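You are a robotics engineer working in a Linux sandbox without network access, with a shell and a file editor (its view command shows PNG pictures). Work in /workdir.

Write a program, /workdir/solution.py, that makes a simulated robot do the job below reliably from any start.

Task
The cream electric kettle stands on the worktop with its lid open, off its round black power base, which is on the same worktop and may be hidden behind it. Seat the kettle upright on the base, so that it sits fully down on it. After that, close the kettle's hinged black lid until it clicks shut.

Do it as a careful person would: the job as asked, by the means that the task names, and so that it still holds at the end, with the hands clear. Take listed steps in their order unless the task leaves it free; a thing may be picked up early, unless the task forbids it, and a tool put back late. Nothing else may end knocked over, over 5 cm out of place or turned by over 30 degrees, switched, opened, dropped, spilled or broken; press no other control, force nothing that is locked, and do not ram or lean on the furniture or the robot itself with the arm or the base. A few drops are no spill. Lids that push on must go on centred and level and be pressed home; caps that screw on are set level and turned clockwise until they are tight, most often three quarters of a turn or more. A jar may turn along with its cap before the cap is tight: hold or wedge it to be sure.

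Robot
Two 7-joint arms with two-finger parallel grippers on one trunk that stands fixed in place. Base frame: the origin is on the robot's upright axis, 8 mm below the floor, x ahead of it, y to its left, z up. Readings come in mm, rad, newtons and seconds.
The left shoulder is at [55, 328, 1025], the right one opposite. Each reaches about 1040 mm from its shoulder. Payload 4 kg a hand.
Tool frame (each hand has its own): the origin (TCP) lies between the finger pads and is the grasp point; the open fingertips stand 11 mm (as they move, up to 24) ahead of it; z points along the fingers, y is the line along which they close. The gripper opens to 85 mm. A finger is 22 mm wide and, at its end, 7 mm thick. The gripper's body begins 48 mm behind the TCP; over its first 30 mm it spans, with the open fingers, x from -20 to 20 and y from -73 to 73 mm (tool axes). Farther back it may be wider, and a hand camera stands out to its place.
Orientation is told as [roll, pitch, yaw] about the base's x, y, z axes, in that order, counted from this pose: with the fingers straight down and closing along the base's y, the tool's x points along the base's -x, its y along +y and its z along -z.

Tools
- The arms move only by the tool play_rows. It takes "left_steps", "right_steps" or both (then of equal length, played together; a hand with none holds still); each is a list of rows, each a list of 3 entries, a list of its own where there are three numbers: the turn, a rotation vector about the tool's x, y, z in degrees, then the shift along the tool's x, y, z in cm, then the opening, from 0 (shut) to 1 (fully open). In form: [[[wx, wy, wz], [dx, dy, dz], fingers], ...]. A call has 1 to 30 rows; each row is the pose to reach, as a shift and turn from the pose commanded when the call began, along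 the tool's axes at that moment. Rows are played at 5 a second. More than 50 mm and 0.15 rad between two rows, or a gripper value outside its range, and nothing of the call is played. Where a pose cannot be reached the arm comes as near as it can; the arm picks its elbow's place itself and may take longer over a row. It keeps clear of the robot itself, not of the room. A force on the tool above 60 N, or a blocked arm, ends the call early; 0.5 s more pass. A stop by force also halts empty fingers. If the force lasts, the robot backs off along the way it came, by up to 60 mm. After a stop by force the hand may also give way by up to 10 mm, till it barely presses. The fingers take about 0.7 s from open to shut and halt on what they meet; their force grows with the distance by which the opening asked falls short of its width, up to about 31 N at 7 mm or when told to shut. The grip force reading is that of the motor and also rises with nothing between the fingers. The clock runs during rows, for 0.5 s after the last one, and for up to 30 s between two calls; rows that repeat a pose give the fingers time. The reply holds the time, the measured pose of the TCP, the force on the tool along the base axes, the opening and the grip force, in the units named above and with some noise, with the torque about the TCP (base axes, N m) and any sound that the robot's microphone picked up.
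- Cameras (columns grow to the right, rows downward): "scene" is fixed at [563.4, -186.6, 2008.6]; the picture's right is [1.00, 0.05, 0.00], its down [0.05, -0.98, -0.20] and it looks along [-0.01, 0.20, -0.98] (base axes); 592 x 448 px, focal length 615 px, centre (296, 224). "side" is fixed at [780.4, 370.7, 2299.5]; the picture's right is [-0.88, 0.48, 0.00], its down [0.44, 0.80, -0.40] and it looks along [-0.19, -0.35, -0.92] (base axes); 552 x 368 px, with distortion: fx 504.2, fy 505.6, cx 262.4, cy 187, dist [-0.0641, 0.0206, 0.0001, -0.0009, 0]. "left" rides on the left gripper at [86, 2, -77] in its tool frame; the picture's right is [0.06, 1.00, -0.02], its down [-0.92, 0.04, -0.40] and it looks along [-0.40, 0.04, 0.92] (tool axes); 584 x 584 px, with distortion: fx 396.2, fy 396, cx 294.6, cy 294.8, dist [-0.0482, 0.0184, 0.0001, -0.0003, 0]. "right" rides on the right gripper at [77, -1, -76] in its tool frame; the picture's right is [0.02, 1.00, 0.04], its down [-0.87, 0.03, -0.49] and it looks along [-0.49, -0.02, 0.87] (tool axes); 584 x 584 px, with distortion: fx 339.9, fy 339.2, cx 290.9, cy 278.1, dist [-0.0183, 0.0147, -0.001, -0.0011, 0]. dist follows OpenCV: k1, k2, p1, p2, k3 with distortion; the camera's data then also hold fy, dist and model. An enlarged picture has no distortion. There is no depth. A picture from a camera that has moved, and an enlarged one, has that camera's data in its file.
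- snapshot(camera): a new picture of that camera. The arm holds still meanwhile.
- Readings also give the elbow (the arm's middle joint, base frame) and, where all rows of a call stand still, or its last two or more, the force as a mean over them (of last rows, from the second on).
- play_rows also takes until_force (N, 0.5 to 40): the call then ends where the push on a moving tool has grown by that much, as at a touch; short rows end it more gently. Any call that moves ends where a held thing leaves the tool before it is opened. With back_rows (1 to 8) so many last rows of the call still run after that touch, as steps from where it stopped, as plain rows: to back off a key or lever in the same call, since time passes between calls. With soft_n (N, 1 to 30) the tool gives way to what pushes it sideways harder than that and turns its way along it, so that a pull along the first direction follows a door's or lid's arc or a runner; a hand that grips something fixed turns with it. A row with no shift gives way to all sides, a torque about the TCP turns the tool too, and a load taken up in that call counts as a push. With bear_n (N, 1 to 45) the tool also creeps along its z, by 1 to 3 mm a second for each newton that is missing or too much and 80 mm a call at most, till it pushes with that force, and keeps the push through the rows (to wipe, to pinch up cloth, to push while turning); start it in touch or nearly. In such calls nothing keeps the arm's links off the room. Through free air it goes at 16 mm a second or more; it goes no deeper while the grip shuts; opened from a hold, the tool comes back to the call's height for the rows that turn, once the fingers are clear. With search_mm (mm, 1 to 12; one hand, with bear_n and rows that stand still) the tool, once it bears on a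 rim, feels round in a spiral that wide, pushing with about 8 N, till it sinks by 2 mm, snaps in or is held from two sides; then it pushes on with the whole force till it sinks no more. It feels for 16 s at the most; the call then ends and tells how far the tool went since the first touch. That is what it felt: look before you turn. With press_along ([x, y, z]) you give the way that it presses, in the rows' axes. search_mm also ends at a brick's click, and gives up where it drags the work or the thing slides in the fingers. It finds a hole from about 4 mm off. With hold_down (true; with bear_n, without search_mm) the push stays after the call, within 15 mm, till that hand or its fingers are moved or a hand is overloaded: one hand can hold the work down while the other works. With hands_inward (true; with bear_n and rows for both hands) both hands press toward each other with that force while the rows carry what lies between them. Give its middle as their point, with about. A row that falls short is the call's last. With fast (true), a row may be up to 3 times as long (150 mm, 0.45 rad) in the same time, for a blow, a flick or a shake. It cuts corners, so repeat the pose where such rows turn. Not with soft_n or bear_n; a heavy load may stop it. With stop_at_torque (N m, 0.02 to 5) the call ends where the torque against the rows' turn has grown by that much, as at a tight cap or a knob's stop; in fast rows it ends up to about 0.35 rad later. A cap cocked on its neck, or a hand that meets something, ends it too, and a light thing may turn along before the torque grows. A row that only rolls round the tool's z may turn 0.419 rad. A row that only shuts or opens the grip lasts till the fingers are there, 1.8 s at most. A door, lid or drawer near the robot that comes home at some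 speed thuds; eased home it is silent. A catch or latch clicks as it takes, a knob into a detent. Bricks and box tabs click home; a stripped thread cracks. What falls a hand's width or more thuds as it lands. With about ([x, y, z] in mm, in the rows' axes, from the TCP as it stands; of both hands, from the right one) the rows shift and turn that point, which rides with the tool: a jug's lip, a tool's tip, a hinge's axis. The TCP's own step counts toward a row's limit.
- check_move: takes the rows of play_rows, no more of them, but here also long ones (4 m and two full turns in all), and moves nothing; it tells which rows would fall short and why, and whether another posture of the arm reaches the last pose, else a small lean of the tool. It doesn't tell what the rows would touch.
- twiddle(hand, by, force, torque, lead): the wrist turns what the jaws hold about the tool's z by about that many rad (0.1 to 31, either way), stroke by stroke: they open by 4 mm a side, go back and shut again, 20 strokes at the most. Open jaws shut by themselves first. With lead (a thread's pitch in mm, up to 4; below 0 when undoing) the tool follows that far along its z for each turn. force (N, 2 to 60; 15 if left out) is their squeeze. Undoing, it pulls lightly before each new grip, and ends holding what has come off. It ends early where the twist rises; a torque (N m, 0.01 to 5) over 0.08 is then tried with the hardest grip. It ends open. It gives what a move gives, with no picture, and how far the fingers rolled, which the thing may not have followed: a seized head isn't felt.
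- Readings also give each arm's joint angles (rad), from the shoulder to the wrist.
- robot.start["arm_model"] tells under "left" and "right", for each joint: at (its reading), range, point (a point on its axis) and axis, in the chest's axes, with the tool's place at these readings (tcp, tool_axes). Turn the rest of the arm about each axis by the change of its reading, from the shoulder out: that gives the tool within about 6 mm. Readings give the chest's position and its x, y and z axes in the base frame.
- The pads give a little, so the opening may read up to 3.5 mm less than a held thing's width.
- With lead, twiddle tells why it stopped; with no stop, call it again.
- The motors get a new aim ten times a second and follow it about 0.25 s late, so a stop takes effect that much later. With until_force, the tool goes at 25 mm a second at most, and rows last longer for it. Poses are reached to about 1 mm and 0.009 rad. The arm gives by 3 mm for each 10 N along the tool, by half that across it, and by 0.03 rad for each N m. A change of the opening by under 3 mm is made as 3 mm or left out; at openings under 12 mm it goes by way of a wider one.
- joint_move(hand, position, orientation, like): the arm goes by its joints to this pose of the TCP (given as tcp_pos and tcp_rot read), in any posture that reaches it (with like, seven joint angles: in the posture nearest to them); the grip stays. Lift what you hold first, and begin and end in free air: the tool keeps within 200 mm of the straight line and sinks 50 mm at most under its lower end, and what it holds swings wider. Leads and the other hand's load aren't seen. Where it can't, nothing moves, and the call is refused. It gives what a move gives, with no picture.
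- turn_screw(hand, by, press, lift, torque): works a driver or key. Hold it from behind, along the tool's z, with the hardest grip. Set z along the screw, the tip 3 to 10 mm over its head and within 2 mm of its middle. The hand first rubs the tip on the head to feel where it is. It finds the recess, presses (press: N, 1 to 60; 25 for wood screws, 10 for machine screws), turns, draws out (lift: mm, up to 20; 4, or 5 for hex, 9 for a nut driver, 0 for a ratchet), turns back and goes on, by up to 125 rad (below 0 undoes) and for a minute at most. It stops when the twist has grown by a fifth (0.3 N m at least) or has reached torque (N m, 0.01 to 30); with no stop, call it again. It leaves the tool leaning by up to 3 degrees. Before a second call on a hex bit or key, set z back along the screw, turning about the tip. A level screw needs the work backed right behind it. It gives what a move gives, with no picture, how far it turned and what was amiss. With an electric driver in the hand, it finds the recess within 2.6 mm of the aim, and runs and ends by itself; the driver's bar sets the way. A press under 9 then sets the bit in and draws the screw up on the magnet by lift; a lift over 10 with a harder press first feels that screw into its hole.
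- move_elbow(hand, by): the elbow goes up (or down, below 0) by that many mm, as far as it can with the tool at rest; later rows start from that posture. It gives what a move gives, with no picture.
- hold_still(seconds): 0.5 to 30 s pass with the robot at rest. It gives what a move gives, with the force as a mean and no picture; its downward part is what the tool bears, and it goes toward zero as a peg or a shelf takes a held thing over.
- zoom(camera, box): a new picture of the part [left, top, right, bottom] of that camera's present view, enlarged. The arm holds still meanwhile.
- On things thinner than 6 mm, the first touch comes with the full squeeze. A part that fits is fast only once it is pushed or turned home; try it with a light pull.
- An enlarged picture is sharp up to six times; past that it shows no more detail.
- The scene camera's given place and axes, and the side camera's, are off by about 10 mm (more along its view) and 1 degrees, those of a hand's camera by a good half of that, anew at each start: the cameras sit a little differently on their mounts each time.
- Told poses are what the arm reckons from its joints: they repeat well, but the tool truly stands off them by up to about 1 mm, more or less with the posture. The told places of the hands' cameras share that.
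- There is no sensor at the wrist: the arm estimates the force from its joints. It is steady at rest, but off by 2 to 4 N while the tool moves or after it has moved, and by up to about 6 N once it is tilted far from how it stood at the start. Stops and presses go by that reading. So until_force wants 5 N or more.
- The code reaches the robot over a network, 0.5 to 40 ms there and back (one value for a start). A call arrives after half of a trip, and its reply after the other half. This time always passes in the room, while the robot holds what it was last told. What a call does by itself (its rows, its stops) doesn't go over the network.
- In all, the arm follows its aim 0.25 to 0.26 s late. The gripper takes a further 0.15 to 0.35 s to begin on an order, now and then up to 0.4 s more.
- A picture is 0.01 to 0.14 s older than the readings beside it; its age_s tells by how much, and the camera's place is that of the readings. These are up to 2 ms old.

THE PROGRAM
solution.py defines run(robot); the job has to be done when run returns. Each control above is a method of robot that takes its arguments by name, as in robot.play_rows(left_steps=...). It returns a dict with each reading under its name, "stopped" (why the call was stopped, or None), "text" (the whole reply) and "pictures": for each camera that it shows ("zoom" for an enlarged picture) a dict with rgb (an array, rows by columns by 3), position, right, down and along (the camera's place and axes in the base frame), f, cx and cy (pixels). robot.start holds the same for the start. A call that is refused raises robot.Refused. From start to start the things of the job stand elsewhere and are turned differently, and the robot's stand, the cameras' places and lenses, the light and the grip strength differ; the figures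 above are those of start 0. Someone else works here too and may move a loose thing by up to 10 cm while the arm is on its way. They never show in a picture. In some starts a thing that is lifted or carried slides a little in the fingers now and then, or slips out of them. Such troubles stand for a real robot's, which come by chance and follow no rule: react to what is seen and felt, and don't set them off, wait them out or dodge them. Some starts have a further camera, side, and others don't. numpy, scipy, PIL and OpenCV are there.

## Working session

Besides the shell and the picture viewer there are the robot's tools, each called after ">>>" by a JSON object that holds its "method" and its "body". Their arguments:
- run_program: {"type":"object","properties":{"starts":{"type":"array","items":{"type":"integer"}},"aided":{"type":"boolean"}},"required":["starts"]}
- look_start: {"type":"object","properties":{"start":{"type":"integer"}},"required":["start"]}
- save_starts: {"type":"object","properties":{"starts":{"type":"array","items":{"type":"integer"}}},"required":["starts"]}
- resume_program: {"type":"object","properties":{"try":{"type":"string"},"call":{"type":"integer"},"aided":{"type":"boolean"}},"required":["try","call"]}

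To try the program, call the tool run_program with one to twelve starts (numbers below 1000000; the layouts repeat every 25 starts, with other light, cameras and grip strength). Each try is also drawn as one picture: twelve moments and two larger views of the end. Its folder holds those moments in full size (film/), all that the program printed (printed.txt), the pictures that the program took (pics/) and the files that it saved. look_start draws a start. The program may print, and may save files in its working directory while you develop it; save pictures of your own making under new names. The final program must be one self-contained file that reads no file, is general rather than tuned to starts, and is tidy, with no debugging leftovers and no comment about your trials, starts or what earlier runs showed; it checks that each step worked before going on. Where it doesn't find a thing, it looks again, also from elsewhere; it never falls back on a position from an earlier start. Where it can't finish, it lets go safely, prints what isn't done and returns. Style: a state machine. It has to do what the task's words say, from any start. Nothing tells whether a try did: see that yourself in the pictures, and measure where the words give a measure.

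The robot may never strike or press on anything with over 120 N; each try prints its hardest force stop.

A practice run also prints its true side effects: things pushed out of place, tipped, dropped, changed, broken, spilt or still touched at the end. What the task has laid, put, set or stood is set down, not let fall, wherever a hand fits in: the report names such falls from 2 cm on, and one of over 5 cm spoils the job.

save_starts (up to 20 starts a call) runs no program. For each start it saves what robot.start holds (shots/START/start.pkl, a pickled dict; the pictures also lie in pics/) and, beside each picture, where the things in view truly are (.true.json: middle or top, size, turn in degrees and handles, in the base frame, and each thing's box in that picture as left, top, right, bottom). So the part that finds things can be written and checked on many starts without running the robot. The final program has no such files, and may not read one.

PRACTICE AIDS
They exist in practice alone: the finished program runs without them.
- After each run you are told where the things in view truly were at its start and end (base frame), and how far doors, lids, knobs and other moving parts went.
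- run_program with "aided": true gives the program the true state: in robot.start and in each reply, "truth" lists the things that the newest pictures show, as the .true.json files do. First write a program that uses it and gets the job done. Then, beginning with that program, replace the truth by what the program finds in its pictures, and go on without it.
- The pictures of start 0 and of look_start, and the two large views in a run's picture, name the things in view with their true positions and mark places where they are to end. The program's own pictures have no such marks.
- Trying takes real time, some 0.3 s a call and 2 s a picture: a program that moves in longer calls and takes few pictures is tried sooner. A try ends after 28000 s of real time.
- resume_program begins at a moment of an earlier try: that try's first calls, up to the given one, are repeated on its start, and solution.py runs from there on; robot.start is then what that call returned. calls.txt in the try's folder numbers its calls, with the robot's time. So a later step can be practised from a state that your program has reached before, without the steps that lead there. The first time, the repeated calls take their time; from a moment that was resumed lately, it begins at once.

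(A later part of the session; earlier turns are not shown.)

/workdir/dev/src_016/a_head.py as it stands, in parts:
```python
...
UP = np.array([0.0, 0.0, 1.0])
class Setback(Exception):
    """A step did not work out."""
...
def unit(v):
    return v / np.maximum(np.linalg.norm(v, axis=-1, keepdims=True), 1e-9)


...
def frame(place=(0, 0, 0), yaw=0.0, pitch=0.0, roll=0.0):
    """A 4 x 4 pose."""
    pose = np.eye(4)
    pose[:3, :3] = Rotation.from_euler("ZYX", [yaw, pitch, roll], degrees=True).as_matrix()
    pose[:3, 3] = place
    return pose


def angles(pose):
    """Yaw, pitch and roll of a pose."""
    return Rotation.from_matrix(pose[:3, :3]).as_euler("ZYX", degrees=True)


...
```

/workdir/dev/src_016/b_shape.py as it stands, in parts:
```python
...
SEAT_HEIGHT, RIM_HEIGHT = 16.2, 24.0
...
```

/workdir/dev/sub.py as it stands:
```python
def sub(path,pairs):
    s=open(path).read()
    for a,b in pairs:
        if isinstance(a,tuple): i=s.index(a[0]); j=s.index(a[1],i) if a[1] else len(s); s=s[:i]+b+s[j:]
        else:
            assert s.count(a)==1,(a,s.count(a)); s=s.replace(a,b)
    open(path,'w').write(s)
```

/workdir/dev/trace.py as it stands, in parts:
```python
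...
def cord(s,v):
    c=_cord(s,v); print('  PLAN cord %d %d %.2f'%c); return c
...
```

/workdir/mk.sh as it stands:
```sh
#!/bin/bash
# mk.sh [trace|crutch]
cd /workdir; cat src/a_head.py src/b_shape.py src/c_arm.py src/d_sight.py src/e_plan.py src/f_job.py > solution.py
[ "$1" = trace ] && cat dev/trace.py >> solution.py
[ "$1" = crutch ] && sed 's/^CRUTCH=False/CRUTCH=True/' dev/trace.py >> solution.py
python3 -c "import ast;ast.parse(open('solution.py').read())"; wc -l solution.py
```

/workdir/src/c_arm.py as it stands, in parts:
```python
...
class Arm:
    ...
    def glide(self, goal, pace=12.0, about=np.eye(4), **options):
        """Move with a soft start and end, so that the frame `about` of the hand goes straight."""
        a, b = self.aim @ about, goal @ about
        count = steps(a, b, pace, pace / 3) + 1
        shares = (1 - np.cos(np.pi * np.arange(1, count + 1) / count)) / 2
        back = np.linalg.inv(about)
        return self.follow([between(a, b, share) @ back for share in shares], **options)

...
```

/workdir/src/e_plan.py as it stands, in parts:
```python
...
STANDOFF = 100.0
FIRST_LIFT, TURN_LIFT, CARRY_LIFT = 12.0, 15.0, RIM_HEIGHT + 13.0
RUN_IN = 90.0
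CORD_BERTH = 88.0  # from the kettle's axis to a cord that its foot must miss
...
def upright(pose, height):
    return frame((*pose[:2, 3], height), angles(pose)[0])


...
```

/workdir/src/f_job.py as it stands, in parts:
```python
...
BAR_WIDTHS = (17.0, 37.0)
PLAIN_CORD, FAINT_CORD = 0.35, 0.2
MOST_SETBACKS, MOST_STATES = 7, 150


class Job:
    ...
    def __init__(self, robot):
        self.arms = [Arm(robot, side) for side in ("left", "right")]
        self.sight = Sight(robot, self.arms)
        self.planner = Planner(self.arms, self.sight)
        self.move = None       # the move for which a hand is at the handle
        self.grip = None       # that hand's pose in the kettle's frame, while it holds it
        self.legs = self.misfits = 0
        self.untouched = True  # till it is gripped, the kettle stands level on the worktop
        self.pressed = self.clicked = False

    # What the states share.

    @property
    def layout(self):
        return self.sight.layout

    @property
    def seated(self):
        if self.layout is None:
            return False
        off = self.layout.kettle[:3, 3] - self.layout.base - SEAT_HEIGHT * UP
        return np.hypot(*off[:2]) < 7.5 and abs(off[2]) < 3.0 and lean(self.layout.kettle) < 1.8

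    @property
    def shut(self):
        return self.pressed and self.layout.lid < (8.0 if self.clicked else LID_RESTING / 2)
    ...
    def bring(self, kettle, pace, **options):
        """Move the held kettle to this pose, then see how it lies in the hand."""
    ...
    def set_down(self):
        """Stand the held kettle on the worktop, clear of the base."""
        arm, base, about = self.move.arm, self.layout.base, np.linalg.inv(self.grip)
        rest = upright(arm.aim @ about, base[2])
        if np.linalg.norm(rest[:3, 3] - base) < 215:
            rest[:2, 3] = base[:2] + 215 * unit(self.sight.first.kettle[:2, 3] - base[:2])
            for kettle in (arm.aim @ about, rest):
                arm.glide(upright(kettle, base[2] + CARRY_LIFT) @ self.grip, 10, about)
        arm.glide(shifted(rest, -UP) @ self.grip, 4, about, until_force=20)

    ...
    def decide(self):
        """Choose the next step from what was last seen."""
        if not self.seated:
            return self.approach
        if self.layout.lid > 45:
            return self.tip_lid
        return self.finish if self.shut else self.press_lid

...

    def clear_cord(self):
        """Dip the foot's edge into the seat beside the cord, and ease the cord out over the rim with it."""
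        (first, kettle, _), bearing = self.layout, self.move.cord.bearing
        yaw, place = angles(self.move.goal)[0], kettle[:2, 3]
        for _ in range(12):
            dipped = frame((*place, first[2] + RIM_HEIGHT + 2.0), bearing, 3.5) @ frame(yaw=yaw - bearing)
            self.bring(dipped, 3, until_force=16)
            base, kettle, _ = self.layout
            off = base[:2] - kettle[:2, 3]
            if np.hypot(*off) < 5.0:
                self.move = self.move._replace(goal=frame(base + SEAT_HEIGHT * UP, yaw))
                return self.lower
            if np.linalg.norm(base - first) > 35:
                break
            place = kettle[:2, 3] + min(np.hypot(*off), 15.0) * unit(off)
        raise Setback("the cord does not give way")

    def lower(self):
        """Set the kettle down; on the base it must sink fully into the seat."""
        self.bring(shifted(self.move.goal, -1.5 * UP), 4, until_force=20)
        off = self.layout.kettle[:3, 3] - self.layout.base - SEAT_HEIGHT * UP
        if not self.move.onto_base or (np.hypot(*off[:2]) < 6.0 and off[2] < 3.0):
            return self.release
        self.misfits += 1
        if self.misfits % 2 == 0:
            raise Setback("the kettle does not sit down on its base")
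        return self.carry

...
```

```bash
cd /workdir && cut -c1-230 runs/035_start15/log.txt | sed 's/\[(.*)\] //' | tail -24
```

```text
    play right 282.7 [849.0, 24.2, 1106.5] F [2.4, -1.3, -9.5] w 26.0 33.0 [ 0.9  1.   0.7  1.4 -0.2 -0.6  1.3]    
  look 5 True x1 0.5s ERR base [ 0.6 -0.1  0.2] ket [ 5.4 -6.3  1.5] yaw -0.2 lean 4.2/5 lid 83.2/81.9 byaw 83.0 [902. -41.] off [  8.  -20.6  28.3]
    play right 285.2 [846.2, 34.6, 1105.0] F [4.8, -4.2, -8.8] w 25.6 32.4 [ 0.9  1.   0.7  1.4 -0.2 -0.6  1.3]    
  look 6 True x1 0.5s ERR base [1.  0.3 0.2] ket [ 4.5 -7.2  1.3] yaw -1.2 lean 4.4/5 lid 84.0/81.9 byaw 81.0 [903. -40.] off [  4.1 -12.7  27.1]
    play right 287.4 [843.1, 46.9, 1105.7] F [4.0, -2.7, -7.3] w 25.6 32.6 [ 0.9  1.   0.7  1.4 -0.3 -0.6  1.3]    
  look 7 True x1 0.6s ERR base [1.2 0.4 0.3] ket [ 5.2 -7.1  1.4] yaw -0.5 lean 3.9/5 lid 83.8/81.9 byaw 73.0 [896. -35.] off [ 7.6 -3.6 27.1]
LOWER
    play right 289.5 [843.6, 39.4, 1102.5] F [6.8, -1.1, -5.2] w 26.0 32.4 [ 0.9  0.9  0.7  1.4 -0.2 -0.6  1.3]    
  look 8 True x1 0.5s ERR base [1.1 0.5 0.3] ket [ 4.2 -1.5 -0.6] yaw -0.4 lean 1.7/2 lid 84.1/81.9 byaw 73.0 [896. -35.] off [ 8.2 -0.9 19.1]
The next carry
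LOWER
    play right 291.4 [841.7, 38.4, 1101.6] F [7.1, -1.2, -4.5] w 26.0 33.1 [ 0.9  0.9  0.7  1.4 -0.3 -0.6  1.3]    
  look 9 True x1 0.5s ERR base [1.1 0.5 0.3] ket [ 5.  -0.4  0.4] yaw -0.1 lean 1.9/2 lid 83.6/81.9 byaw 73.0 [896. -34.] off [11.3  3.4 18. ]
The next carry
LOWER
    play right 293.5 [835.1, 37.7, 1102.0] F [6.8, -1.0, -3.9] w 26.0 33.1 [ 0.9  0.9  0.7  1.4 -0.2 -0.5  1.3]    
  look 10 True x1 0.5s ERR base [1.3 0.5 0.4] ket [ 8.4 -0.4  1.1] yaw 0.0 lean 4.1/4 lid 83.2/81.9 byaw 73.0 [896. -34.] off [11.5  3.2 20.6]
The next carry
LOWER
    play right 295.6 [835.7, 36.6, 1102.2] F [6.2, 0.3, -3.3] w 26.0 32.8 [ 0.9  0.9  0.7  1.4 -0.2 -0.4  1.3]    
  look 11 True x1 0.5s ERR base [1.3 0.5 0.5] ket [8.3 0.3 0.2] yaw -0.2 lean 3.8/4 lid 83.6/81.9 byaw 73.0 [896. -34.] off [11.3  3.  19.7]
The next carry
    play left 299.1 [786.4, 112.6, 968.2] F [0.9, 1.0, -1.7] w 0.0 26.6 [-0.   0.9  0.   1.2  1.7 -1.  -1.8]    
  look 12 True x1 0.6s ERR base [1.5 1.1 0.4] ket [7.4 0.2 1.1] yaw -0.5 lean 3.8/4 lid 82.9/81.9 byaw 72.0 [895. -33.] off [11.4  2.2 20.6]
```

```bash
cd /workdir && python3 - <<'E'
exec(open('dev/sub.py').read())
s=open('src/f_job.py').read()
a=s.index("    def clear_cord(self):"); b=s.index("    def lower(self):")
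new='''    def clear_cord(self):
        """Dip the foot's edge into the seat beside the cord, and ease the cord out over the rim with it."""
        start, bearing = self.layout.kettle, self.move.cord.bearing
        yaw, place = angles(self.move.goal)[0], start[:2, 3]
        for _ in range(12):
            before = self.layout.base
            dipped = frame((*place, before[2] + RIM_HEIGHT + 2.0), bearing, 3.5) @ frame(yaw=yaw - bearing)
            self.bring(dipped, 3, until_force=16)
            base, kettle, _ = self.layout
            if np.linalg.norm(base - before) > 2 * CORD_STEP:
                raise Setback("the base was moved")
            off, self.dragged = base[:2] - kettle[:2, 3], self.dragged + base - before
            if np.hypot(*off) < 5.0:
                self.move = self.move._replace(goal=frame(base + SEAT_HEIGHT * UP, yaw))
                return self.lower
            if self.stuck:
                break
            place = kettle[:2, 3] + min(np.hypot(*off), CORD_STEP) * unit(off)
        self.bring(start, 4)
        raise Setback("the cord lies across the seat and does not give way")

'''
open('src/f_job.py','w').write(s[:a]+new+s[b:])
sub('src/f_job.py',[
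("PLAIN_CORD, FAINT_CORD = 0.35, 0.2\n","PLAIN_CORD, FAINT_CORD = 0.35, 0.2\nCORD_STEP, MOST_DRAG = 15.0, 22.0\n"),
("        self.legs = self.misfits = 0\n","        self.legs = self.misfits = 0\n        self.dragged = 0.0     # how the base has slid while its cord was pushed\n"),
('''    @property
    def hooked(self):''','''    @property
    def stuck(self):
        return np.linalg.norm(self.dragged) > MOST_DRAG

    @property
    def hooked(self):'''),
("            return self.approach\n        if self.layout.lid > 45:","            return self.give_up if self.stuck else self.approach\n        if self.layout.lid > 45:"),
('''            for kettle in (arm.aim @ about, rest):
                arm.glide(upright(kettle, base[2] + CARRY_LIFT) @ self.grip, 10, about)
''','''            height = base[2] + (CARRY_LIFT if self.move.cord is None else CORD_LIFT)
            for kettle in (arm.aim @ about, rest):
                arm.glide(upright(kettle, height) @ self.grip, 10, about)
'''),
])
sub('src/e_plan.py',[("FIRST_LIFT, TURN_LIFT, CARRY_LIFT = 12.0, 15.0, RIM_HEIGHT + 13.0\n","FIRST_LIFT, TURN_LIFT, CARRY_LIFT, CORD_LIFT = 12.0, 15.0, RIM_HEIGHT + 13.0, RIM_HEIGHT + 32.0\n")])
E
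./mk.sh trace
```

```text
1348 solution.py
```

>>> {"method": "run_program", "body": {"starts": [15,17,13], "aided": true}}

```text
start 15: the program ran to its end; ended at 427 s after 245 calls; force stops 0; side effects: none; picture: runs/036_start15/film.png
truly, at the start (base frame, mm): kettle middle [684.0, 9.0, 1003.0], turned 13.0 degrees; kettle base top [896.0, -47.0, 922.0], turned 179.0 degrees; kettle lid middle [705.0, 14.0, 1162.0], turned to 82.0 degrees (shut 0.0, open 82.0); towel warmer door middle [685.0, -426.0, 1104.0], turned to 0.0 degrees (shut 0.0, open 110.0); sponge middle [652.0, 196.0, 922.0]
truly, at the end (base frame, mm): kettle middle [649.0, 24.0, 1003.0], turned 123.0 degrees; kettle base top [880.0, -14.0, 922.0], turned 165.0 degrees; kettle lid middle [637.0, 41.0, 1162.0], turned to 81.8 degrees (shut 0.0, open 82.0); towel warmer door middle [685.0, -426.0, 1104.0], turned to 0.0 degrees (shut 0.0, open 110.0); sponge middle [652.0, 196.0, 922.0]; dish cloth middle [841.0, -436.0, 1246.0], its own corners [[717.0, -291.0, 1247.0], [697.0, -551.0, 1247.0], [958.0, -575.0, 1246.0], [979.0, -315.0, 1248.0]], 100% lying open
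truly, parts that move: kettle lid turns from 0 (shut) to 82 (open) degrees: 82 at the start, 81.8 to 82 on the way, 81.8 at the end; towel warmer door turns from 0 (shut) to 110 (open) degrees: 0 at the start, 0 to 0 on the way, 0 at the end; kettle switch turns from 0 (shut) to 14 (open) degrees: -0 at the start, -0 to -0 on the way, 0 at the end; soap dispenser pump slides from 0 (shut) to 12 (open) mm: -0 at the start, -0 to -0 on the way, -0 at the end
  PLAN cord 116 24 0.63
  PLAN 17.1 left offset 94 from [654.1   2.7 905.1] 13 to [654.8  -1.6 905.1] 90 swing 0 2.2s
  PLAN 35.9 right offset 70 from [654.9  -2.8 905.5] 90 to [897.2 -45.8 921.3] 123 swing -30 2.0s
Setback in clear_cord: the cord lies across the seat and does not give way
  PLAN cord 104 24 0.67
Not done: the kettle is not seated on its base.
Not done: the lid has not clicked shut.

start 17: the program ran to its end; ended at 256 s after 178 calls; force stops 0; side effects: none; picture: runs/036_start17/film.png
truly, at the start (base frame, mm): kettle middle [648.0, 74.0, 1008.0], turned 25.0 degrees; kettle base top [900.0, 84.0, 926.0], turned 165.0 degrees; kettle lid middle [667.0, 84.0, 1166.0], turned to 82.0 degrees (shut 0.0, open 82.0); sponge middle [543.0, 294.0, 926.0]; towel warmer door middle [733.0, -350.0, 1109.0], turned to 0.0 degrees (shut 0.0, open 110.0); towel warmer switch middle [749.0, -498.0, 944.0], turned to -7.0 degrees (shut -7.0, open 7.0)
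truly, at the end (base frame, mm): kettle middle [886.0, 111.0, 1024.0], turned 131.0 degrees; kettle base top [905.0, 89.0, 926.0], turned 161.0 degrees; kettle lid middle [904.0, 90.0, 1124.0], turned to -0.0 degrees (shut 0.0, open 82.0); towel warmer door middle [733.0, -350.0, 1109.0], turned to 0.0 degrees (shut 0.0, open 110.0); sponge middle [543.0, 294.0, 926.0]
truly, parts that move: kettle lid turns from 0 (shut) to 82 (open) degrees: 82 at the start, -0 to 82 on the way, -0 at the end; towel warmer door turns from 0 (shut) to 110 (open) degrees: 0 at the start, 0 to 0 on the way, 0 at the end; towel warmer switch turns from -7 (shut) to 7 (open) degrees: -7 at the start, -7 to -7 on the way, -7 at the end; tap spout turns from 0 (shut) to 60 (open) degrees: 0 at the start, 0 to 0 on the way, 0 at the end; kettle switch turns from 0 (shut) to 14 (open) degrees: -0 at the start, -0 to -0 on the way, -0 at the end; soap dispenser pump slides from 0 (shut) to 13 (open) mm: -0 at the start, -0 to -0 on the way, -0 at the end
  PLAN cord 124 57 0.47
  PLAN 36.3 left offset 70 from [618.9  60.1 909. ] 25 to [900.4  83.7 925.2] 132 swing 30 1.8s
The kettle is seated on its base.
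The lid is shut.

start 13: the program ran to its end; ended at 257 s after 178 calls; force stops 0; side effects: none; picture: runs/036_start13/film.png
truly, at the start (base frame, mm): kettle middle [651.0, 84.0, 1017.0], turned 1.0 degrees; kettle base top [891.0, 67.0, 936.0], turned -172.0 degrees; kettle lid middle [673.0, 85.0, 1176.0], turned to 82.0 degrees (shut 0.0, open 82.0); sponge middle [523.0, 265.0, 936.0]; towel warmer door middle [694.0, -361.0, 1118.0], turned to 0.0 degrees (shut 0.0, open 110.0); towel warmer switch middle [701.0, -510.0, 953.0], turned to -7.0 degrees (shut -7.0, open 7.0)
truly, at the end (base frame, mm): kettle middle [886.0, 101.0, 1033.0], turned 105.0 degrees; kettle base top [891.0, 72.0, 936.0], turned -176.0 degrees; kettle lid middle [892.0, 73.0, 1134.0], turned to -0.0 degrees (shut 0.0, open 82.0); towel warmer door middle [694.0, -361.0, 1118.0], turned to 0.0 degrees (shut 0.0, open 110.0); sponge middle [523.0, 265.0, 936.0]; dish cloth middle [850.0, -354.0, 1260.0], its own corners [[710.0, -224.0, 1261.0], [719.0, -484.0, 1261.0], [981.0, -479.0, 1260.0], [973.0, -219.0, 1262.0]], 100% lying open
truly, parts that move: kettle lid turns from 0 (shut) to 82 (open) degrees: 82 at the start, -0 to 82 on the way, -0 at the end; towel warmer door turns from 0 (shut) to 110 (open) degrees: 0 at the start, 0 to 0 on the way, 0 at the end; towel warmer switch turns from -7 (shut) to 7 (open) degrees: -7 at the start, -7 to -7 on the way, -7 at the end; kettle switch turns from 0 (shut) to 14 (open) degrees: -0 at the start, -0 to -0 on the way, 0 at the end; soap dispenser pump slides from 0 (shut) to 13 (open) mm: -0 at the start, -0 to -0 on the way, -0 at the end; tap lever turns from 0 (shut) to 40 (open)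 degrees: 0 at the start, 0 to 0 on the way, 0 at the end
  PLAN cord 120 36 0.54
  PLAN 23.7 left offset 94 from [620.9  84.4 918.3] 1 to [892.6  67.6 934.5] 105 swing 45 1.7s
The kettle is seated on its base.
The lid is shut.
```

```bash
cd /workdir && cat dev/crop.py; cat dev/crop2.py | head -30; ls runs/036_start15/*.pkl | tail -3
```

```text
# crop.py RUN cams n1 n2 ... : crops round the base
import pickle,cv2,numpy as np,sys
run=sys.argv[1]; cams=sys.argv[2].split(','); ims=[]
for n in map(int,sys.argv[3:]):
    d=pickle.load(open('/workdir/runs/%s/look%02d.pkl'%(run,n),'rb')); b=(d['truth'] or d['expected'])[0]+(30,30,30)
    for c,p,_ in d['rec'][0]['shots']:
        if c not in cams: continue
        l=(b-p['position'])@np.column_stack([p['right'],p['down'],p['along']]); u=p['f']*l[:2]/l[2]+(p['cx'],p['cy']); s=1.05/(p['f']/l[2])
        im=cv2.warpAffine(np.uint8(255*(p['rgb']/255.)**0.5),np.array([[s,0,180-s*u[0]],[0,s,180-s*u[1]]]),(360,360),flags=cv2.INTER_CUBIC)[:,:,::-1].copy()
        cv2.putText(im,'%d %s'%(n,c),(4,16),0,0.5,(0,255,255),1); ims.append(im)
while len(ims)%4: ims.append(ims[0]*0)
cv2.imwrite('/workdir/pics/m.png',np.vstack([np.hstack(ims[i:i+4]) for i in range(0,len(ims),4)]))
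# crop2.py RUN cams n1 n2 ... : large crops round the base
import pickle,cv2,numpy as np,sys
run=sys.argv[1]; cams=sys.argv[2].split(','); ims=[]
for n in map(int,sys.argv[3:]):
    d=pickle.load(open('/workdir/runs/%s/look%02d.pkl'%(run,n),'rb')); b=(d['truth'] or d['expected'])[0]+(0,0,30)
    for c,p,_ in d['rec'][0]['shots']:
        if c not in cams: continue
        l=(b-p['position'])@np.column_stack([p['right'],p['down'],p['along']]); u=p['f']*l[:2]/l[2]+(p['cx'],p['cy']); s=2.4/(p['f']/l[2])
        g=cv2.GaussianBlur(p['rgb'],(0,0),0.7)
        im=cv2.warpAffine(np.uint8(255*np.clip(g/110.,0,1)**0.5),np.array([[s,0,330-s*u[0]],[0,s,220-s*u[1]]]),(660,440),flags=cv2.INTER_CUBIC)[:,:,::-1].copy()
        cv2.putText(im,'%d %s'%(n,c),(4,16),0,0.5,(0,0,255),1); ims.append(im)
while len(ims)%2: ims.append(ims[0]*0)
cv2.imwrite('/workdir/pics/m.png',np.vstack([np.hstack(ims[i:i+2]) for i in range(0,len(ims),2)]))
runs/036_start15/look31.pkl
runs/036_start15/look32.pkl
runs/036_start15/start.pkl
```

```bash
cd /workdir && python3 dev/crop2.py 036_start15 left,right 1 31 && cp pics/m.png pics/m1.png && python3 dev/crop2.py 036_start13 left,right 1 && python3 -c "
import cv2,numpy as np
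cv2.imwrite('pics/m.png',np.vstack([cv2.imread('pics/m1.png'),cv2.imread('pics/m.png')]))"
```

```text
(no output)
```

View /workdir/pics/m.png

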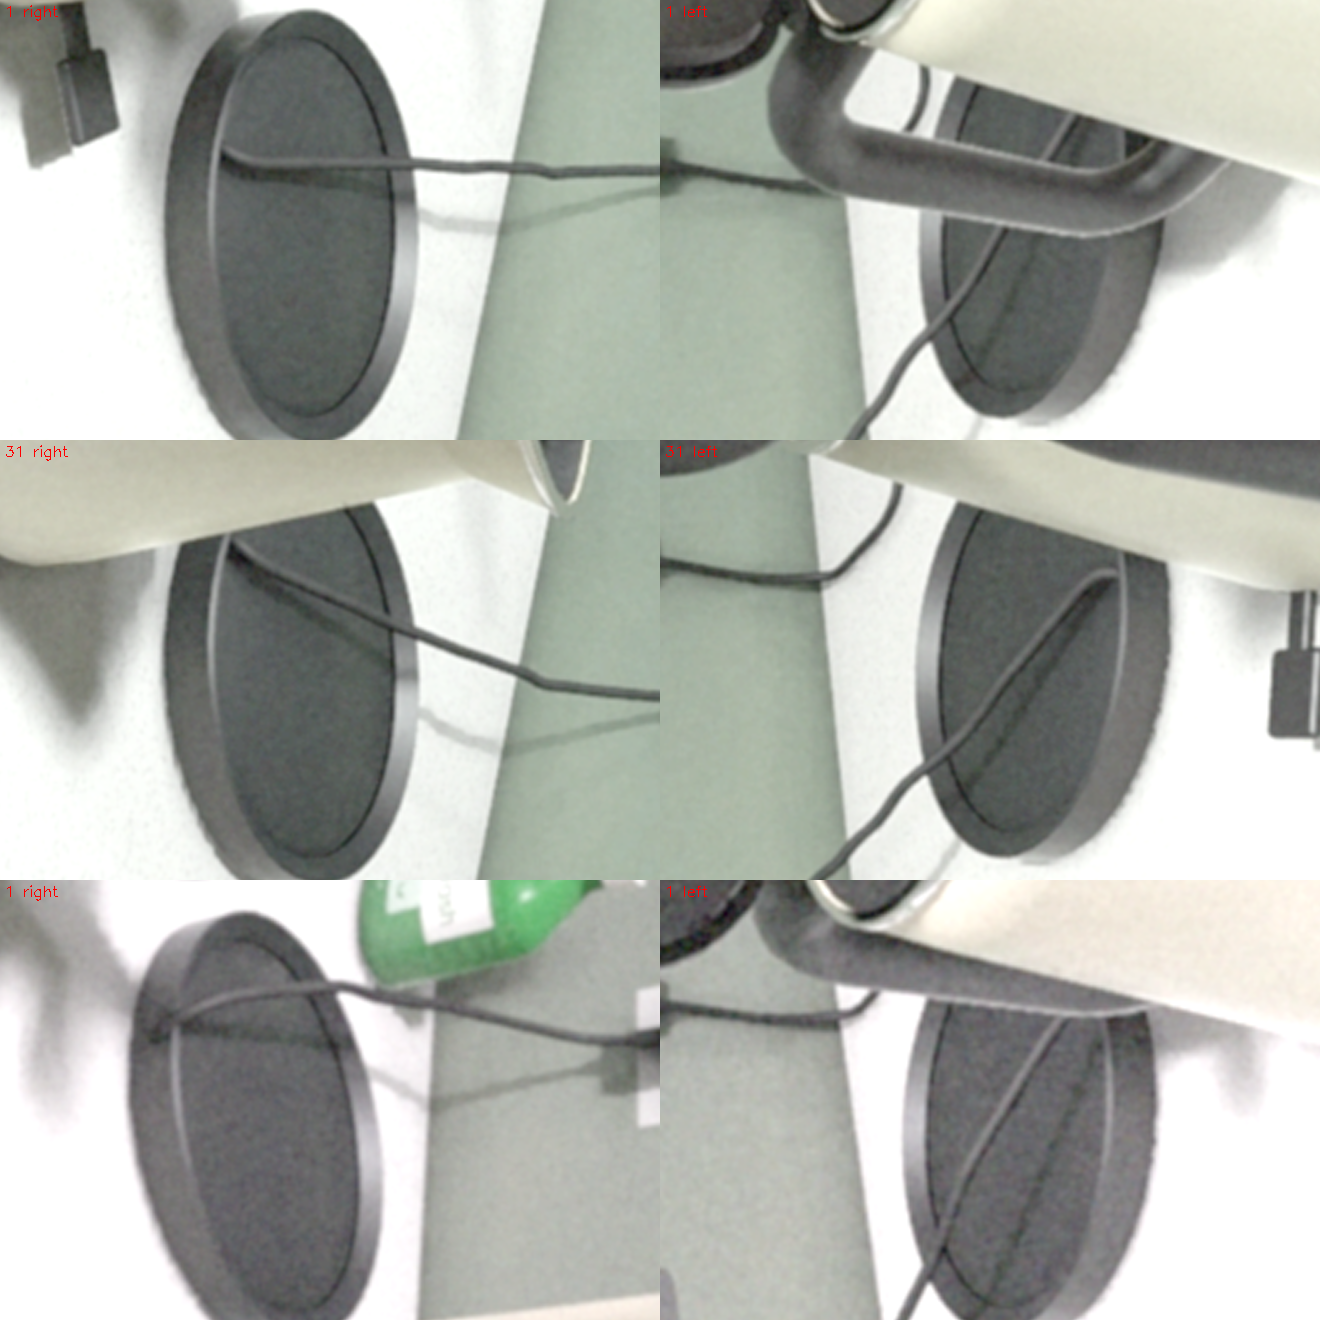

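```bash
cd /workdir && ./mk.sh && sed -n 1,80p src/d_sight.py && sed -n 110,323p src/d_sight.py; python3 -m pyflakes solution.py 2>&1 | head; awk 'length>120' solution.py | wc -l
```

```text
1280 solution.py
# ------------------------------------------------------------------- sight

USUAL_WORKTOP = 908.0  # 90 cm over the floor; the pictures give the true height
SEARCH_SPACE = [(430, 1090), (-300, 300), (0, 290)]
SEARCH_TILES = [(x, y) for x in (600, 900) for y in (-150, 150)]
TILE = 300.0
BEARINGS = 12
REACHES = (4, 4, 3, 3, 3), (12, 8, 5, 4, 3, 3)  # how far edges are sought in each round of two fits
STRONG_EDGE, WEAK_EDGE = 0.16, 0.035  # steps in light at dark pieces and at pale ones
STEPS = np.linspace(0, 2 * STRONG_EDGE, 256)
# How much a step of each size speaks for or against a pale outline, and a dark one.
VOTES = np.array([0.5 * (np.minimum(STEPS / (2 * WEAK_EDGE), 1) - 0.6), STEPS / STEPS[-1] - 0.35])
LEAST_POINTS, LEAST_SHARES = 20, np.array([0.45, 0.55, 0.4])  # of an outline that must meet an edge

# A chord of the seat: the bearing and distance of its middle from the base's, and how plainly it shows.
Cord = namedtuple("Cord", "bearing distance plainness")
Fit = namedtuple("Fit", "layout learnt doubt borne_out score")
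# Points on an outline: the corners that each lies between, its share of the way, its piece,
# the picture's direction from dark to light, and whether a dark piece lies on one side.
Outline = namedtuple("Outline", "ends share piece normal dark")


def chosen(outline, keep):
    return Outline(*[column[keep] for column in outline])


def spots(outline, corners):
    first, second = corners[outline.ends.T]
    return first + outline.share[:, None] * (second - first)


def nudge(change):
    """The pose that a shift and a rotation vector make."""
    pose = np.eye(4)
    pose[:3, :3], pose[:3, 3] = Rotation.from_rotvec(np.radians(change[3:])).as_matrix(), change[:3]
    return pose


def camera_pose(picture):
    pose = frame(picture["position"])
    axes = np.column_stack([picture["right"], picture["down"], picture["along"]])
    pose[:3, :3] = Rotation.from_matrix(axes).as_matrix()
    return pose


class View:
    """One enlarged picture, and what it says about outlines."""

    def __init__(self, camera, picture, error, robot_balls, middle):
        self.camera, self.told = camera, camera_pose(picture)
        self.pose = self.told @ nudge(error)
        self.focal, self.centre = picture["f"], np.array([picture["cx"], picture["cy"]]) - 0.5
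        self.scale = self.focal / np.linalg.norm(middle - self.pose[:3, 3])
        grey = cv2.GaussianBlur(np.mean(picture["rgb"], axis=2, dtype=np.float32), (0, 0), 0.8)
        self.light = np.sqrt((grey + 4) / np.float32(np.percentile(grey, 85) + 4))
        self.size = np.array(grey.shape[::-1])
        self.clear = self.past(robot_balls)
        self.edges = self.edge_maps()

    def project(self, points):
        local = (points - self.pose[:3, 3]) @ self.pose[:3, :3]
        depth = np.maximum(local[..., 2], 1.0)
        return self.centre + self.focal * local[..., :2] / depth[..., None], depth

    def rays(self, pixels):
        return np.insert((pixels - self.centre) / self.focal, 2, 1.0, axis=-1) @ self.pose[:3, :3].T

    def cells(self, pixels):
        """Rows and columns of pixels; those outside the picture go to its rim."""
        whole = np.clip(np.rint(pixels), 0, self.size - 1).astype(int)
        return whole[..., 1], whole[..., 0]

    def past(self, balls):
        """A mask of the pixels that look past all these balls, less the picture's rim."""
        grid = np.stack(np.meshgrid(*[np.arange(1.5, n, 4) for n in self.size]), axis=-1)
        toward, radius = balls[:, :3] - self.pose[:3, 3], balls[:, 3] + 3
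        grazing = np.sum(toward ** 2, axis=1) - radius ** 2
        hidden = np.any(unit(self.rays(grid)) @ toward[grazing > 0].T > np.sqrt(grazing[grazing > 0]), axis=-1)
        clear = cv2.resize(np.uint8(~hidden), tuple(self.size.tolist()), interpolation=cv2.INTER_NEAREST)
        return np.pad(clear[4:-4, 4:-4], 4)
                run = np.append(0, np.cumsum(lengths))
                marks = np.interp(np.arange(spacing / 2, run[-1] - 0.01, spacing), run, np.arange(len(run)))
                ends.append(sides[marks.astype(int)])
                shares.append(marks % 1)
        ends = np.vstack(ends)
        outward = unit(pixels[ends[:, 1]] - pixels[ends[:, 0]])[:, ::-1] * (1, -1)
        line = Outline(ends, np.concatenate(shares), shapes.piece[ends[:, 0]], outward, None)
        at, far = self.project(spots(line, corners))
        beside = self.rays(at + outward * (1.5 * self.focal / far)[:, None])
        piece, hit = shapes.first_hit(layout, owners, self.pose[:3, 3], beside)
        inner, outer = shapes.shade[line.piece], np.where(np.isfinite(hit), shapes.shade[piece], PALE)
        line = line._replace(normal=outward * outer[:, None], dark=inner != outer)
        return chosen(line, (hit > far - 2) & (outer != VAGUE) & (np.maximum(inner, outer) == PALE))

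    def support(self, line, points):
        """How well the picture bears out an outline, for each set of places of its points."""
        bearing = np.rint(np.arctan2(line.normal[:, 1], line.normal[:, 0]) / (2 * np.pi) * BEARINGS).astype(int)
        rows, columns = self.cells(self.project(points)[0])
        either_way = bearing, np.where(line.dark, bearing, bearing + BEARINGS // 2)
        step = np.maximum(*[self.edges[way % BEARINGS, rows, columns] for way in either_way])
        return np.sum(VOTES[line.dark.astype(int), step] * self.clear[rows, columns], axis=-1)

    def nearest_edges(self, line, points, reach):
        """The pixel of the edge within reach of each point, and whether there is one."""
        at, far = self.project(points)
        across = line.normal * (self.focal / far)[:, None]
        marks = np.arange(-reach - 2, reach + 2.1, 0.5)
        light = 0
        for aside in (-1.2, 0, 1.2):
            path = (at + aside * across[:, ::-1] * (1, -1))[:, None] + marks[:, None] * across[:, None]
            light = light + map_coordinates(self.light, [path[..., 1], path[..., 0]], order=1, mode="nearest") / 3
        step = gaussian_filter1d(light, 1.2, axis=1, order=1, mode="nearest") * 7
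        step = np.where(line.dark[:, None], step / STRONG_EDGE, np.abs(step) / WEAK_EDGE)
        before, here, after = step[:, 3:-5], step[:, 4:-4], step[:, 5:-3]
        peaks = (here >= before) & (here > after) & (here > 0.5)
        worth = peaks * np.minimum(here, 3.0) * (1 - 0.6 * (marks[4:-4] / reach) ** 2)
        best = np.arange(len(at)), worth.argmax(axis=1)
        fine = (after - before)[best] / np.maximum(2 * (2 * here - before - after)[best], 1e-6)
        found = peaks[best]
        return at + (found * (marks[4:-4][best[1]] + 0.5 * fine))[:, None] * across, found


class Sight:
    """Keeps track of kettle, lid and base, and learns each camera's error as it goes."""

    def __init__(self, robot, arms):
        self.robot, self.arms, self.shapes = robot, arms, Shapes()
        self.cameras = dict(robot.start["pictures"])
        self.mounts = {arm.side: (arm, np.linalg.inv(arm.pose) @ camera_pose(self.cameras[arm.side]))
                       for arm in arms}
        spread = [[3.5] * 3 + [0.4] * 3 if camera in self.mounts else [8, 8, 14] + [0.8] * 3
                  for camera in self.cameras]
        drift = [[0.5] * 3 + [0.05] * 3 if camera in self.mounts else [0.1] * 3 + [0.01] * 3
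                 for camera in self.cameras]
        # What is learnt: the worktop's height, then six numbers for each camera.
        self.learnt = np.append(USUAL_WORKTOP, np.zeros(6 * len(self.cameras)))
        self.doubt = np.diag(np.append(25.0, spread) ** 2)
        self.drift = np.diag(np.append(0.1, drift) ** 2)
        self.layout = self.first = self.last_views = self.cord = None

    def error(self, learnt, camera):
        return learnt[1:].reshape(-1, 6)[list(self.cameras).index(camera)]

    def correct(self, views, learnt):
        for view in views:
            view.pose = view.told @ nudge(self.error(learnt, view.camera))

    def views(self, region):
        """An enlarged picture of these points from each camera that faces them."""
        balls, views = np.vstack([arm.balls() for arm in self.arms]), []
        for camera, picture in self.cameras.items():
            arm, mount = self.mounts.get(camera, (None, None))
            local = apply(np.linalg.inv(arm.pose @ mount if arm else camera_pose(picture)), region)
            pixels = picture["f"] * local[:, :2] / np.maximum(local[:, 2:], 1.0) + (picture["cx"], picture["cy"])
            low, high = np.clip([pixels.min(axis=0) - 12, pixels.max(axis=0) + 12], 0, picture["rgb"].shape[1::-1])
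            if np.all(high - low > 30) and local[:, 2].max() > 0:
                shot = self.robot.zoom(camera=camera, box=[int(edge) for edge in (*low, *high)])
                views.append(View(camera, shot["pictures"]["zoom"], self.error(self.learnt, camera),
                                  balls, region.mean(axis=0)))
        return views

    def sweep(self, views, guesses, owners):
        """Slide each guess over its tile; give the best, its shift, and each view's own further shift."""
        marks = np.arange(-TILE / 2 - 18, TILE / 2 + 19, 8)
        shifts = np.stack(np.meshgrid(marks, marks, 0.0), axis=-1)
        slack = 3 if self.layout is None else 1
        best = (-np.inf,)
        for guess in guesses:
            corners, sheets = self.shapes.placed(guess), []
            for view in views:
                line = view.outline(self.shapes, guess, owners, 14.0)
                sheets.append(view.support(line, spots(line, corners) + shifts))
            total = sum(maximum_filter(sheet, 2 * slack + 1) + 0.1 * sheet for sheet in sheets)
            if total.max() > best[0]:
                best = total.max(), guess, shifts.reshape(-1, 3)[total.argmax()], sheets
        _, guess, shift, sheets = best
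        further = shifts.reshape(-1, 3) - shift
        near = np.abs(further).max(axis=1) <= 8 * slack + 1
        return guess, shift, [further[near][sheet.ravel()[near].argmax()] for sheet in sheets]

    def search(self, views, expected, lid):
        """A rough layout from no knowledge but that the things are in front of the robot."""
        height = self.learnt[0]
        guesses = [Layout(np.zeros(3), frame((x, y, height), yaw), lid)
                   for x, y in SEARCH_TILES for yaw in range(0, 360, 12)]
        layout, shift, kettle_shifts = self.sweep(views, guesses + [expected] * bool(expected), (KETTLE, LID))
        layout = layout._replace(kettle=shifted(layout.kettle, shift))
        guesses = [layout._replace(base=np.array([x, y, height])) for x, y in SEARCH_TILES]
        layout, shift, base_shifts = self.sweep(views, guesses, (BASE,))
        return layout._replace(base=layout.base + shift), np.stack([base_shifts, kettle_shifts, kettle_shifts], 1)

    def jiggle(self, views, guess):
        """Shift and tilt the kettle to where the pictures bear it out best."""
        choices = np.array(list(itertools.product((0, -1, 1), repeat=6))) * np.repeat([1, 0.5], 3)
        for stride in (10, 7, 7, 4, 4, 2):
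            middle = guess.kettle @ frame((30, 0, 140))
            moves = middle @ np.array([nudge(stride * choice) for choice in choices]) @ np.linalg.inv(middle)
            corners, total = self.shapes.placed(guess), 0
            for view in views:
                line = view.outline(self.shapes, guess, (KETTLE, LID), 10.0)
                points = spots(line, corners) @ moves[:, :3, :3].transpose(0, 2, 1) + moves[:, None, :3, 3]
                total = total + view.support(line, points)
            guess = guess._replace(kettle=moves[np.argmax(total)] @ guess.kettle)
        return guess

    def lid_support(self, views, layout):
        corners, total, count = self.shapes.placed(layout), 0, 1
        for view in views:
            line = view.outline(self.shapes, layout, (KETTLE, LID), 6.0)
            line = chosen(line, self.shapes.owner[line.piece] == LID)
            total, count = total + view.support(line, spots(line, corners)), count + len(line.piece)
        return total / count

    def match(self, view, layout, reach, shifts=np.zeros((3, 3))):
        """The outline points that a view shows, the edge found for each, and whether one was."""
        line = view.outline(self.shapes, layout, (BASE, KETTLE, LID), 4.0)
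        points = spots(line, self.shapes.placed(layout)) + shifts[self.shapes.owner[line.piece]]
        shown = view.clear[view.cells(view.project(points)[0])] > 0
        line = chosen(line, shown)
        return (line, *view.nearest_edges(line, points[shown], reach))

    def misses(self, views, matches, layout):
        """How far each outline point lies from its edge."""
        corners, misses = self.shapes.placed(layout), []
        for view, (line, edge, _) in zip(views, matches):
            at, far = view.project(spots(line, corners))
            misses.append(np.sum((at - edge) * line.normal, axis=1) * far / view.focal)
        return np.concatenate(misses)

    def fit(self, views, guess, standing, shifts, reaches):
        """Fit the things, the worktop's height and the cameras' errors to the edges."""
        def unpack(state):
            self.correct(views, state[9:])
            kettle = guess.kettle @ nudge(state[2:8])
            if standing:
                kettle = frame((*kettle[:2, 3], state[9]), angles(kettle)[0])
            return Layout(np.append(guess.base[:2] + state[:2], state[9]), kettle, guess.lid + state[8])

        state = prior = np.append(np.zeros(9), self.learnt)
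        firmness = np.linalg.inv(block_diag(np.diag([20.0 ** 2] * 8 + [4.0 ** 2]), self.doubt + self.drift))
        shifts = np.zeros((len(views), 3, 3)) if shifts is None else shifts
        for reach in reaches:
            layout = unpack(state)
            matches = [self.match(view, layout, reach, shift) for view, shift in zip(views, shifts)]
            shifts = np.zeros_like(shifts)
            trust = np.concatenate([found * np.where(line.dark, 0.4, 0.05) for line, _, found in matches])
            miss = self.misses(views, matches, layout)
            slopes = np.array([(self.misses(views, matches, unpack(state + change)) - miss) / 0.01
                               for change in 0.01 * np.eye(len(state))])
            weight = trust
            for _ in range(6):
                normal = (slopes * weight) @ slopes.T + firmness
                change = np.linalg.solve(normal, firmness @ (prior - state) - (slopes * weight) @ miss)
                weight = trust / (1 + ((miss + change @ slopes) / (0.25 * reach)) ** 2)
            state = state + change
        layout = unpack(state)
        close = (trust > 0) & (np.abs(self.misses(views, matches, layout)) < 1.5)
        owner = np.concatenate([np.where(line.dark, self.shapes.owner[line.piece], -1) for line, _, _ in matches])
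        counts = np.array([(close[owner == thing].sum(), np.sum(owner == thing)) for thing in (BASE, KETTLE, LID)])
        borne_out = counts[:, 0] >= np.maximum(LEAST_POINTS, LEAST_SHARES * counts[:, 1])
        return Fit(layout, state[9:], np.linalg.inv(normal)[9:, 9:], borne_out, np.sum(counts @ (1, -0.5)))

    def settle(self, views, guess, standing, shifts=None):
        """Refine a guess, and keep it if the pictures bear out every thing."""
        def best_fit(lid):
            fits = [self.fit(views, guess._replace(lid=lid), standing, shifts, reaches) for reaches in REACHES]
            return max(fits, key=lambda fit: fit.score)

        # The dark mouth looks much like a lid that is down, so the upright lid is tried first.
        fit = best_fit(LID_OPEN)
        if not fit.borne_out[LID]:
            fit = best_fit(max(np.arange(LID_RESTING, LID_OPEN + 6, 6),
                               key=lambda angle: self.lid_support(views, fit.layout._replace(lid=angle))))
        if fit.borne_out.all():
            self.layout, self.learnt, self.doubt = fit[:3]
            self.first, self.last_views = self.first or fit.layout, views
        return fit.borne_out.all()

    def look(self, expected, standing):
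        """Find the things where they are expected or else anywhere; tell whether they were found."""
        if expected:
            corners = self.shapes.placed(expected._replace(lid=LID_OPEN))
            views = self.views(np.vstack([corners + shift for shift in 25 * np.vstack([np.eye(3), -np.eye(3)])]))
            if views and self.settle(views, self.jiggle(views, expected), standing):
                return True
        views = self.views(np.array(list(itertools.product(*SEARCH_SPACE))) + self.learnt[0] * UP)
        for lid in (LID_OPEN, LID_RESTING) if views else ():
            guess, shifts = self.search(views, expected, lid)
            if self.layout:
                guess, shifts = self.jiggle(views, guess), None
            if self.settle(views, guess, standing, shifts):
                return True
            self.correct(views, self.learnt)
        return False
python3.13: No module named pyflakes
0
```

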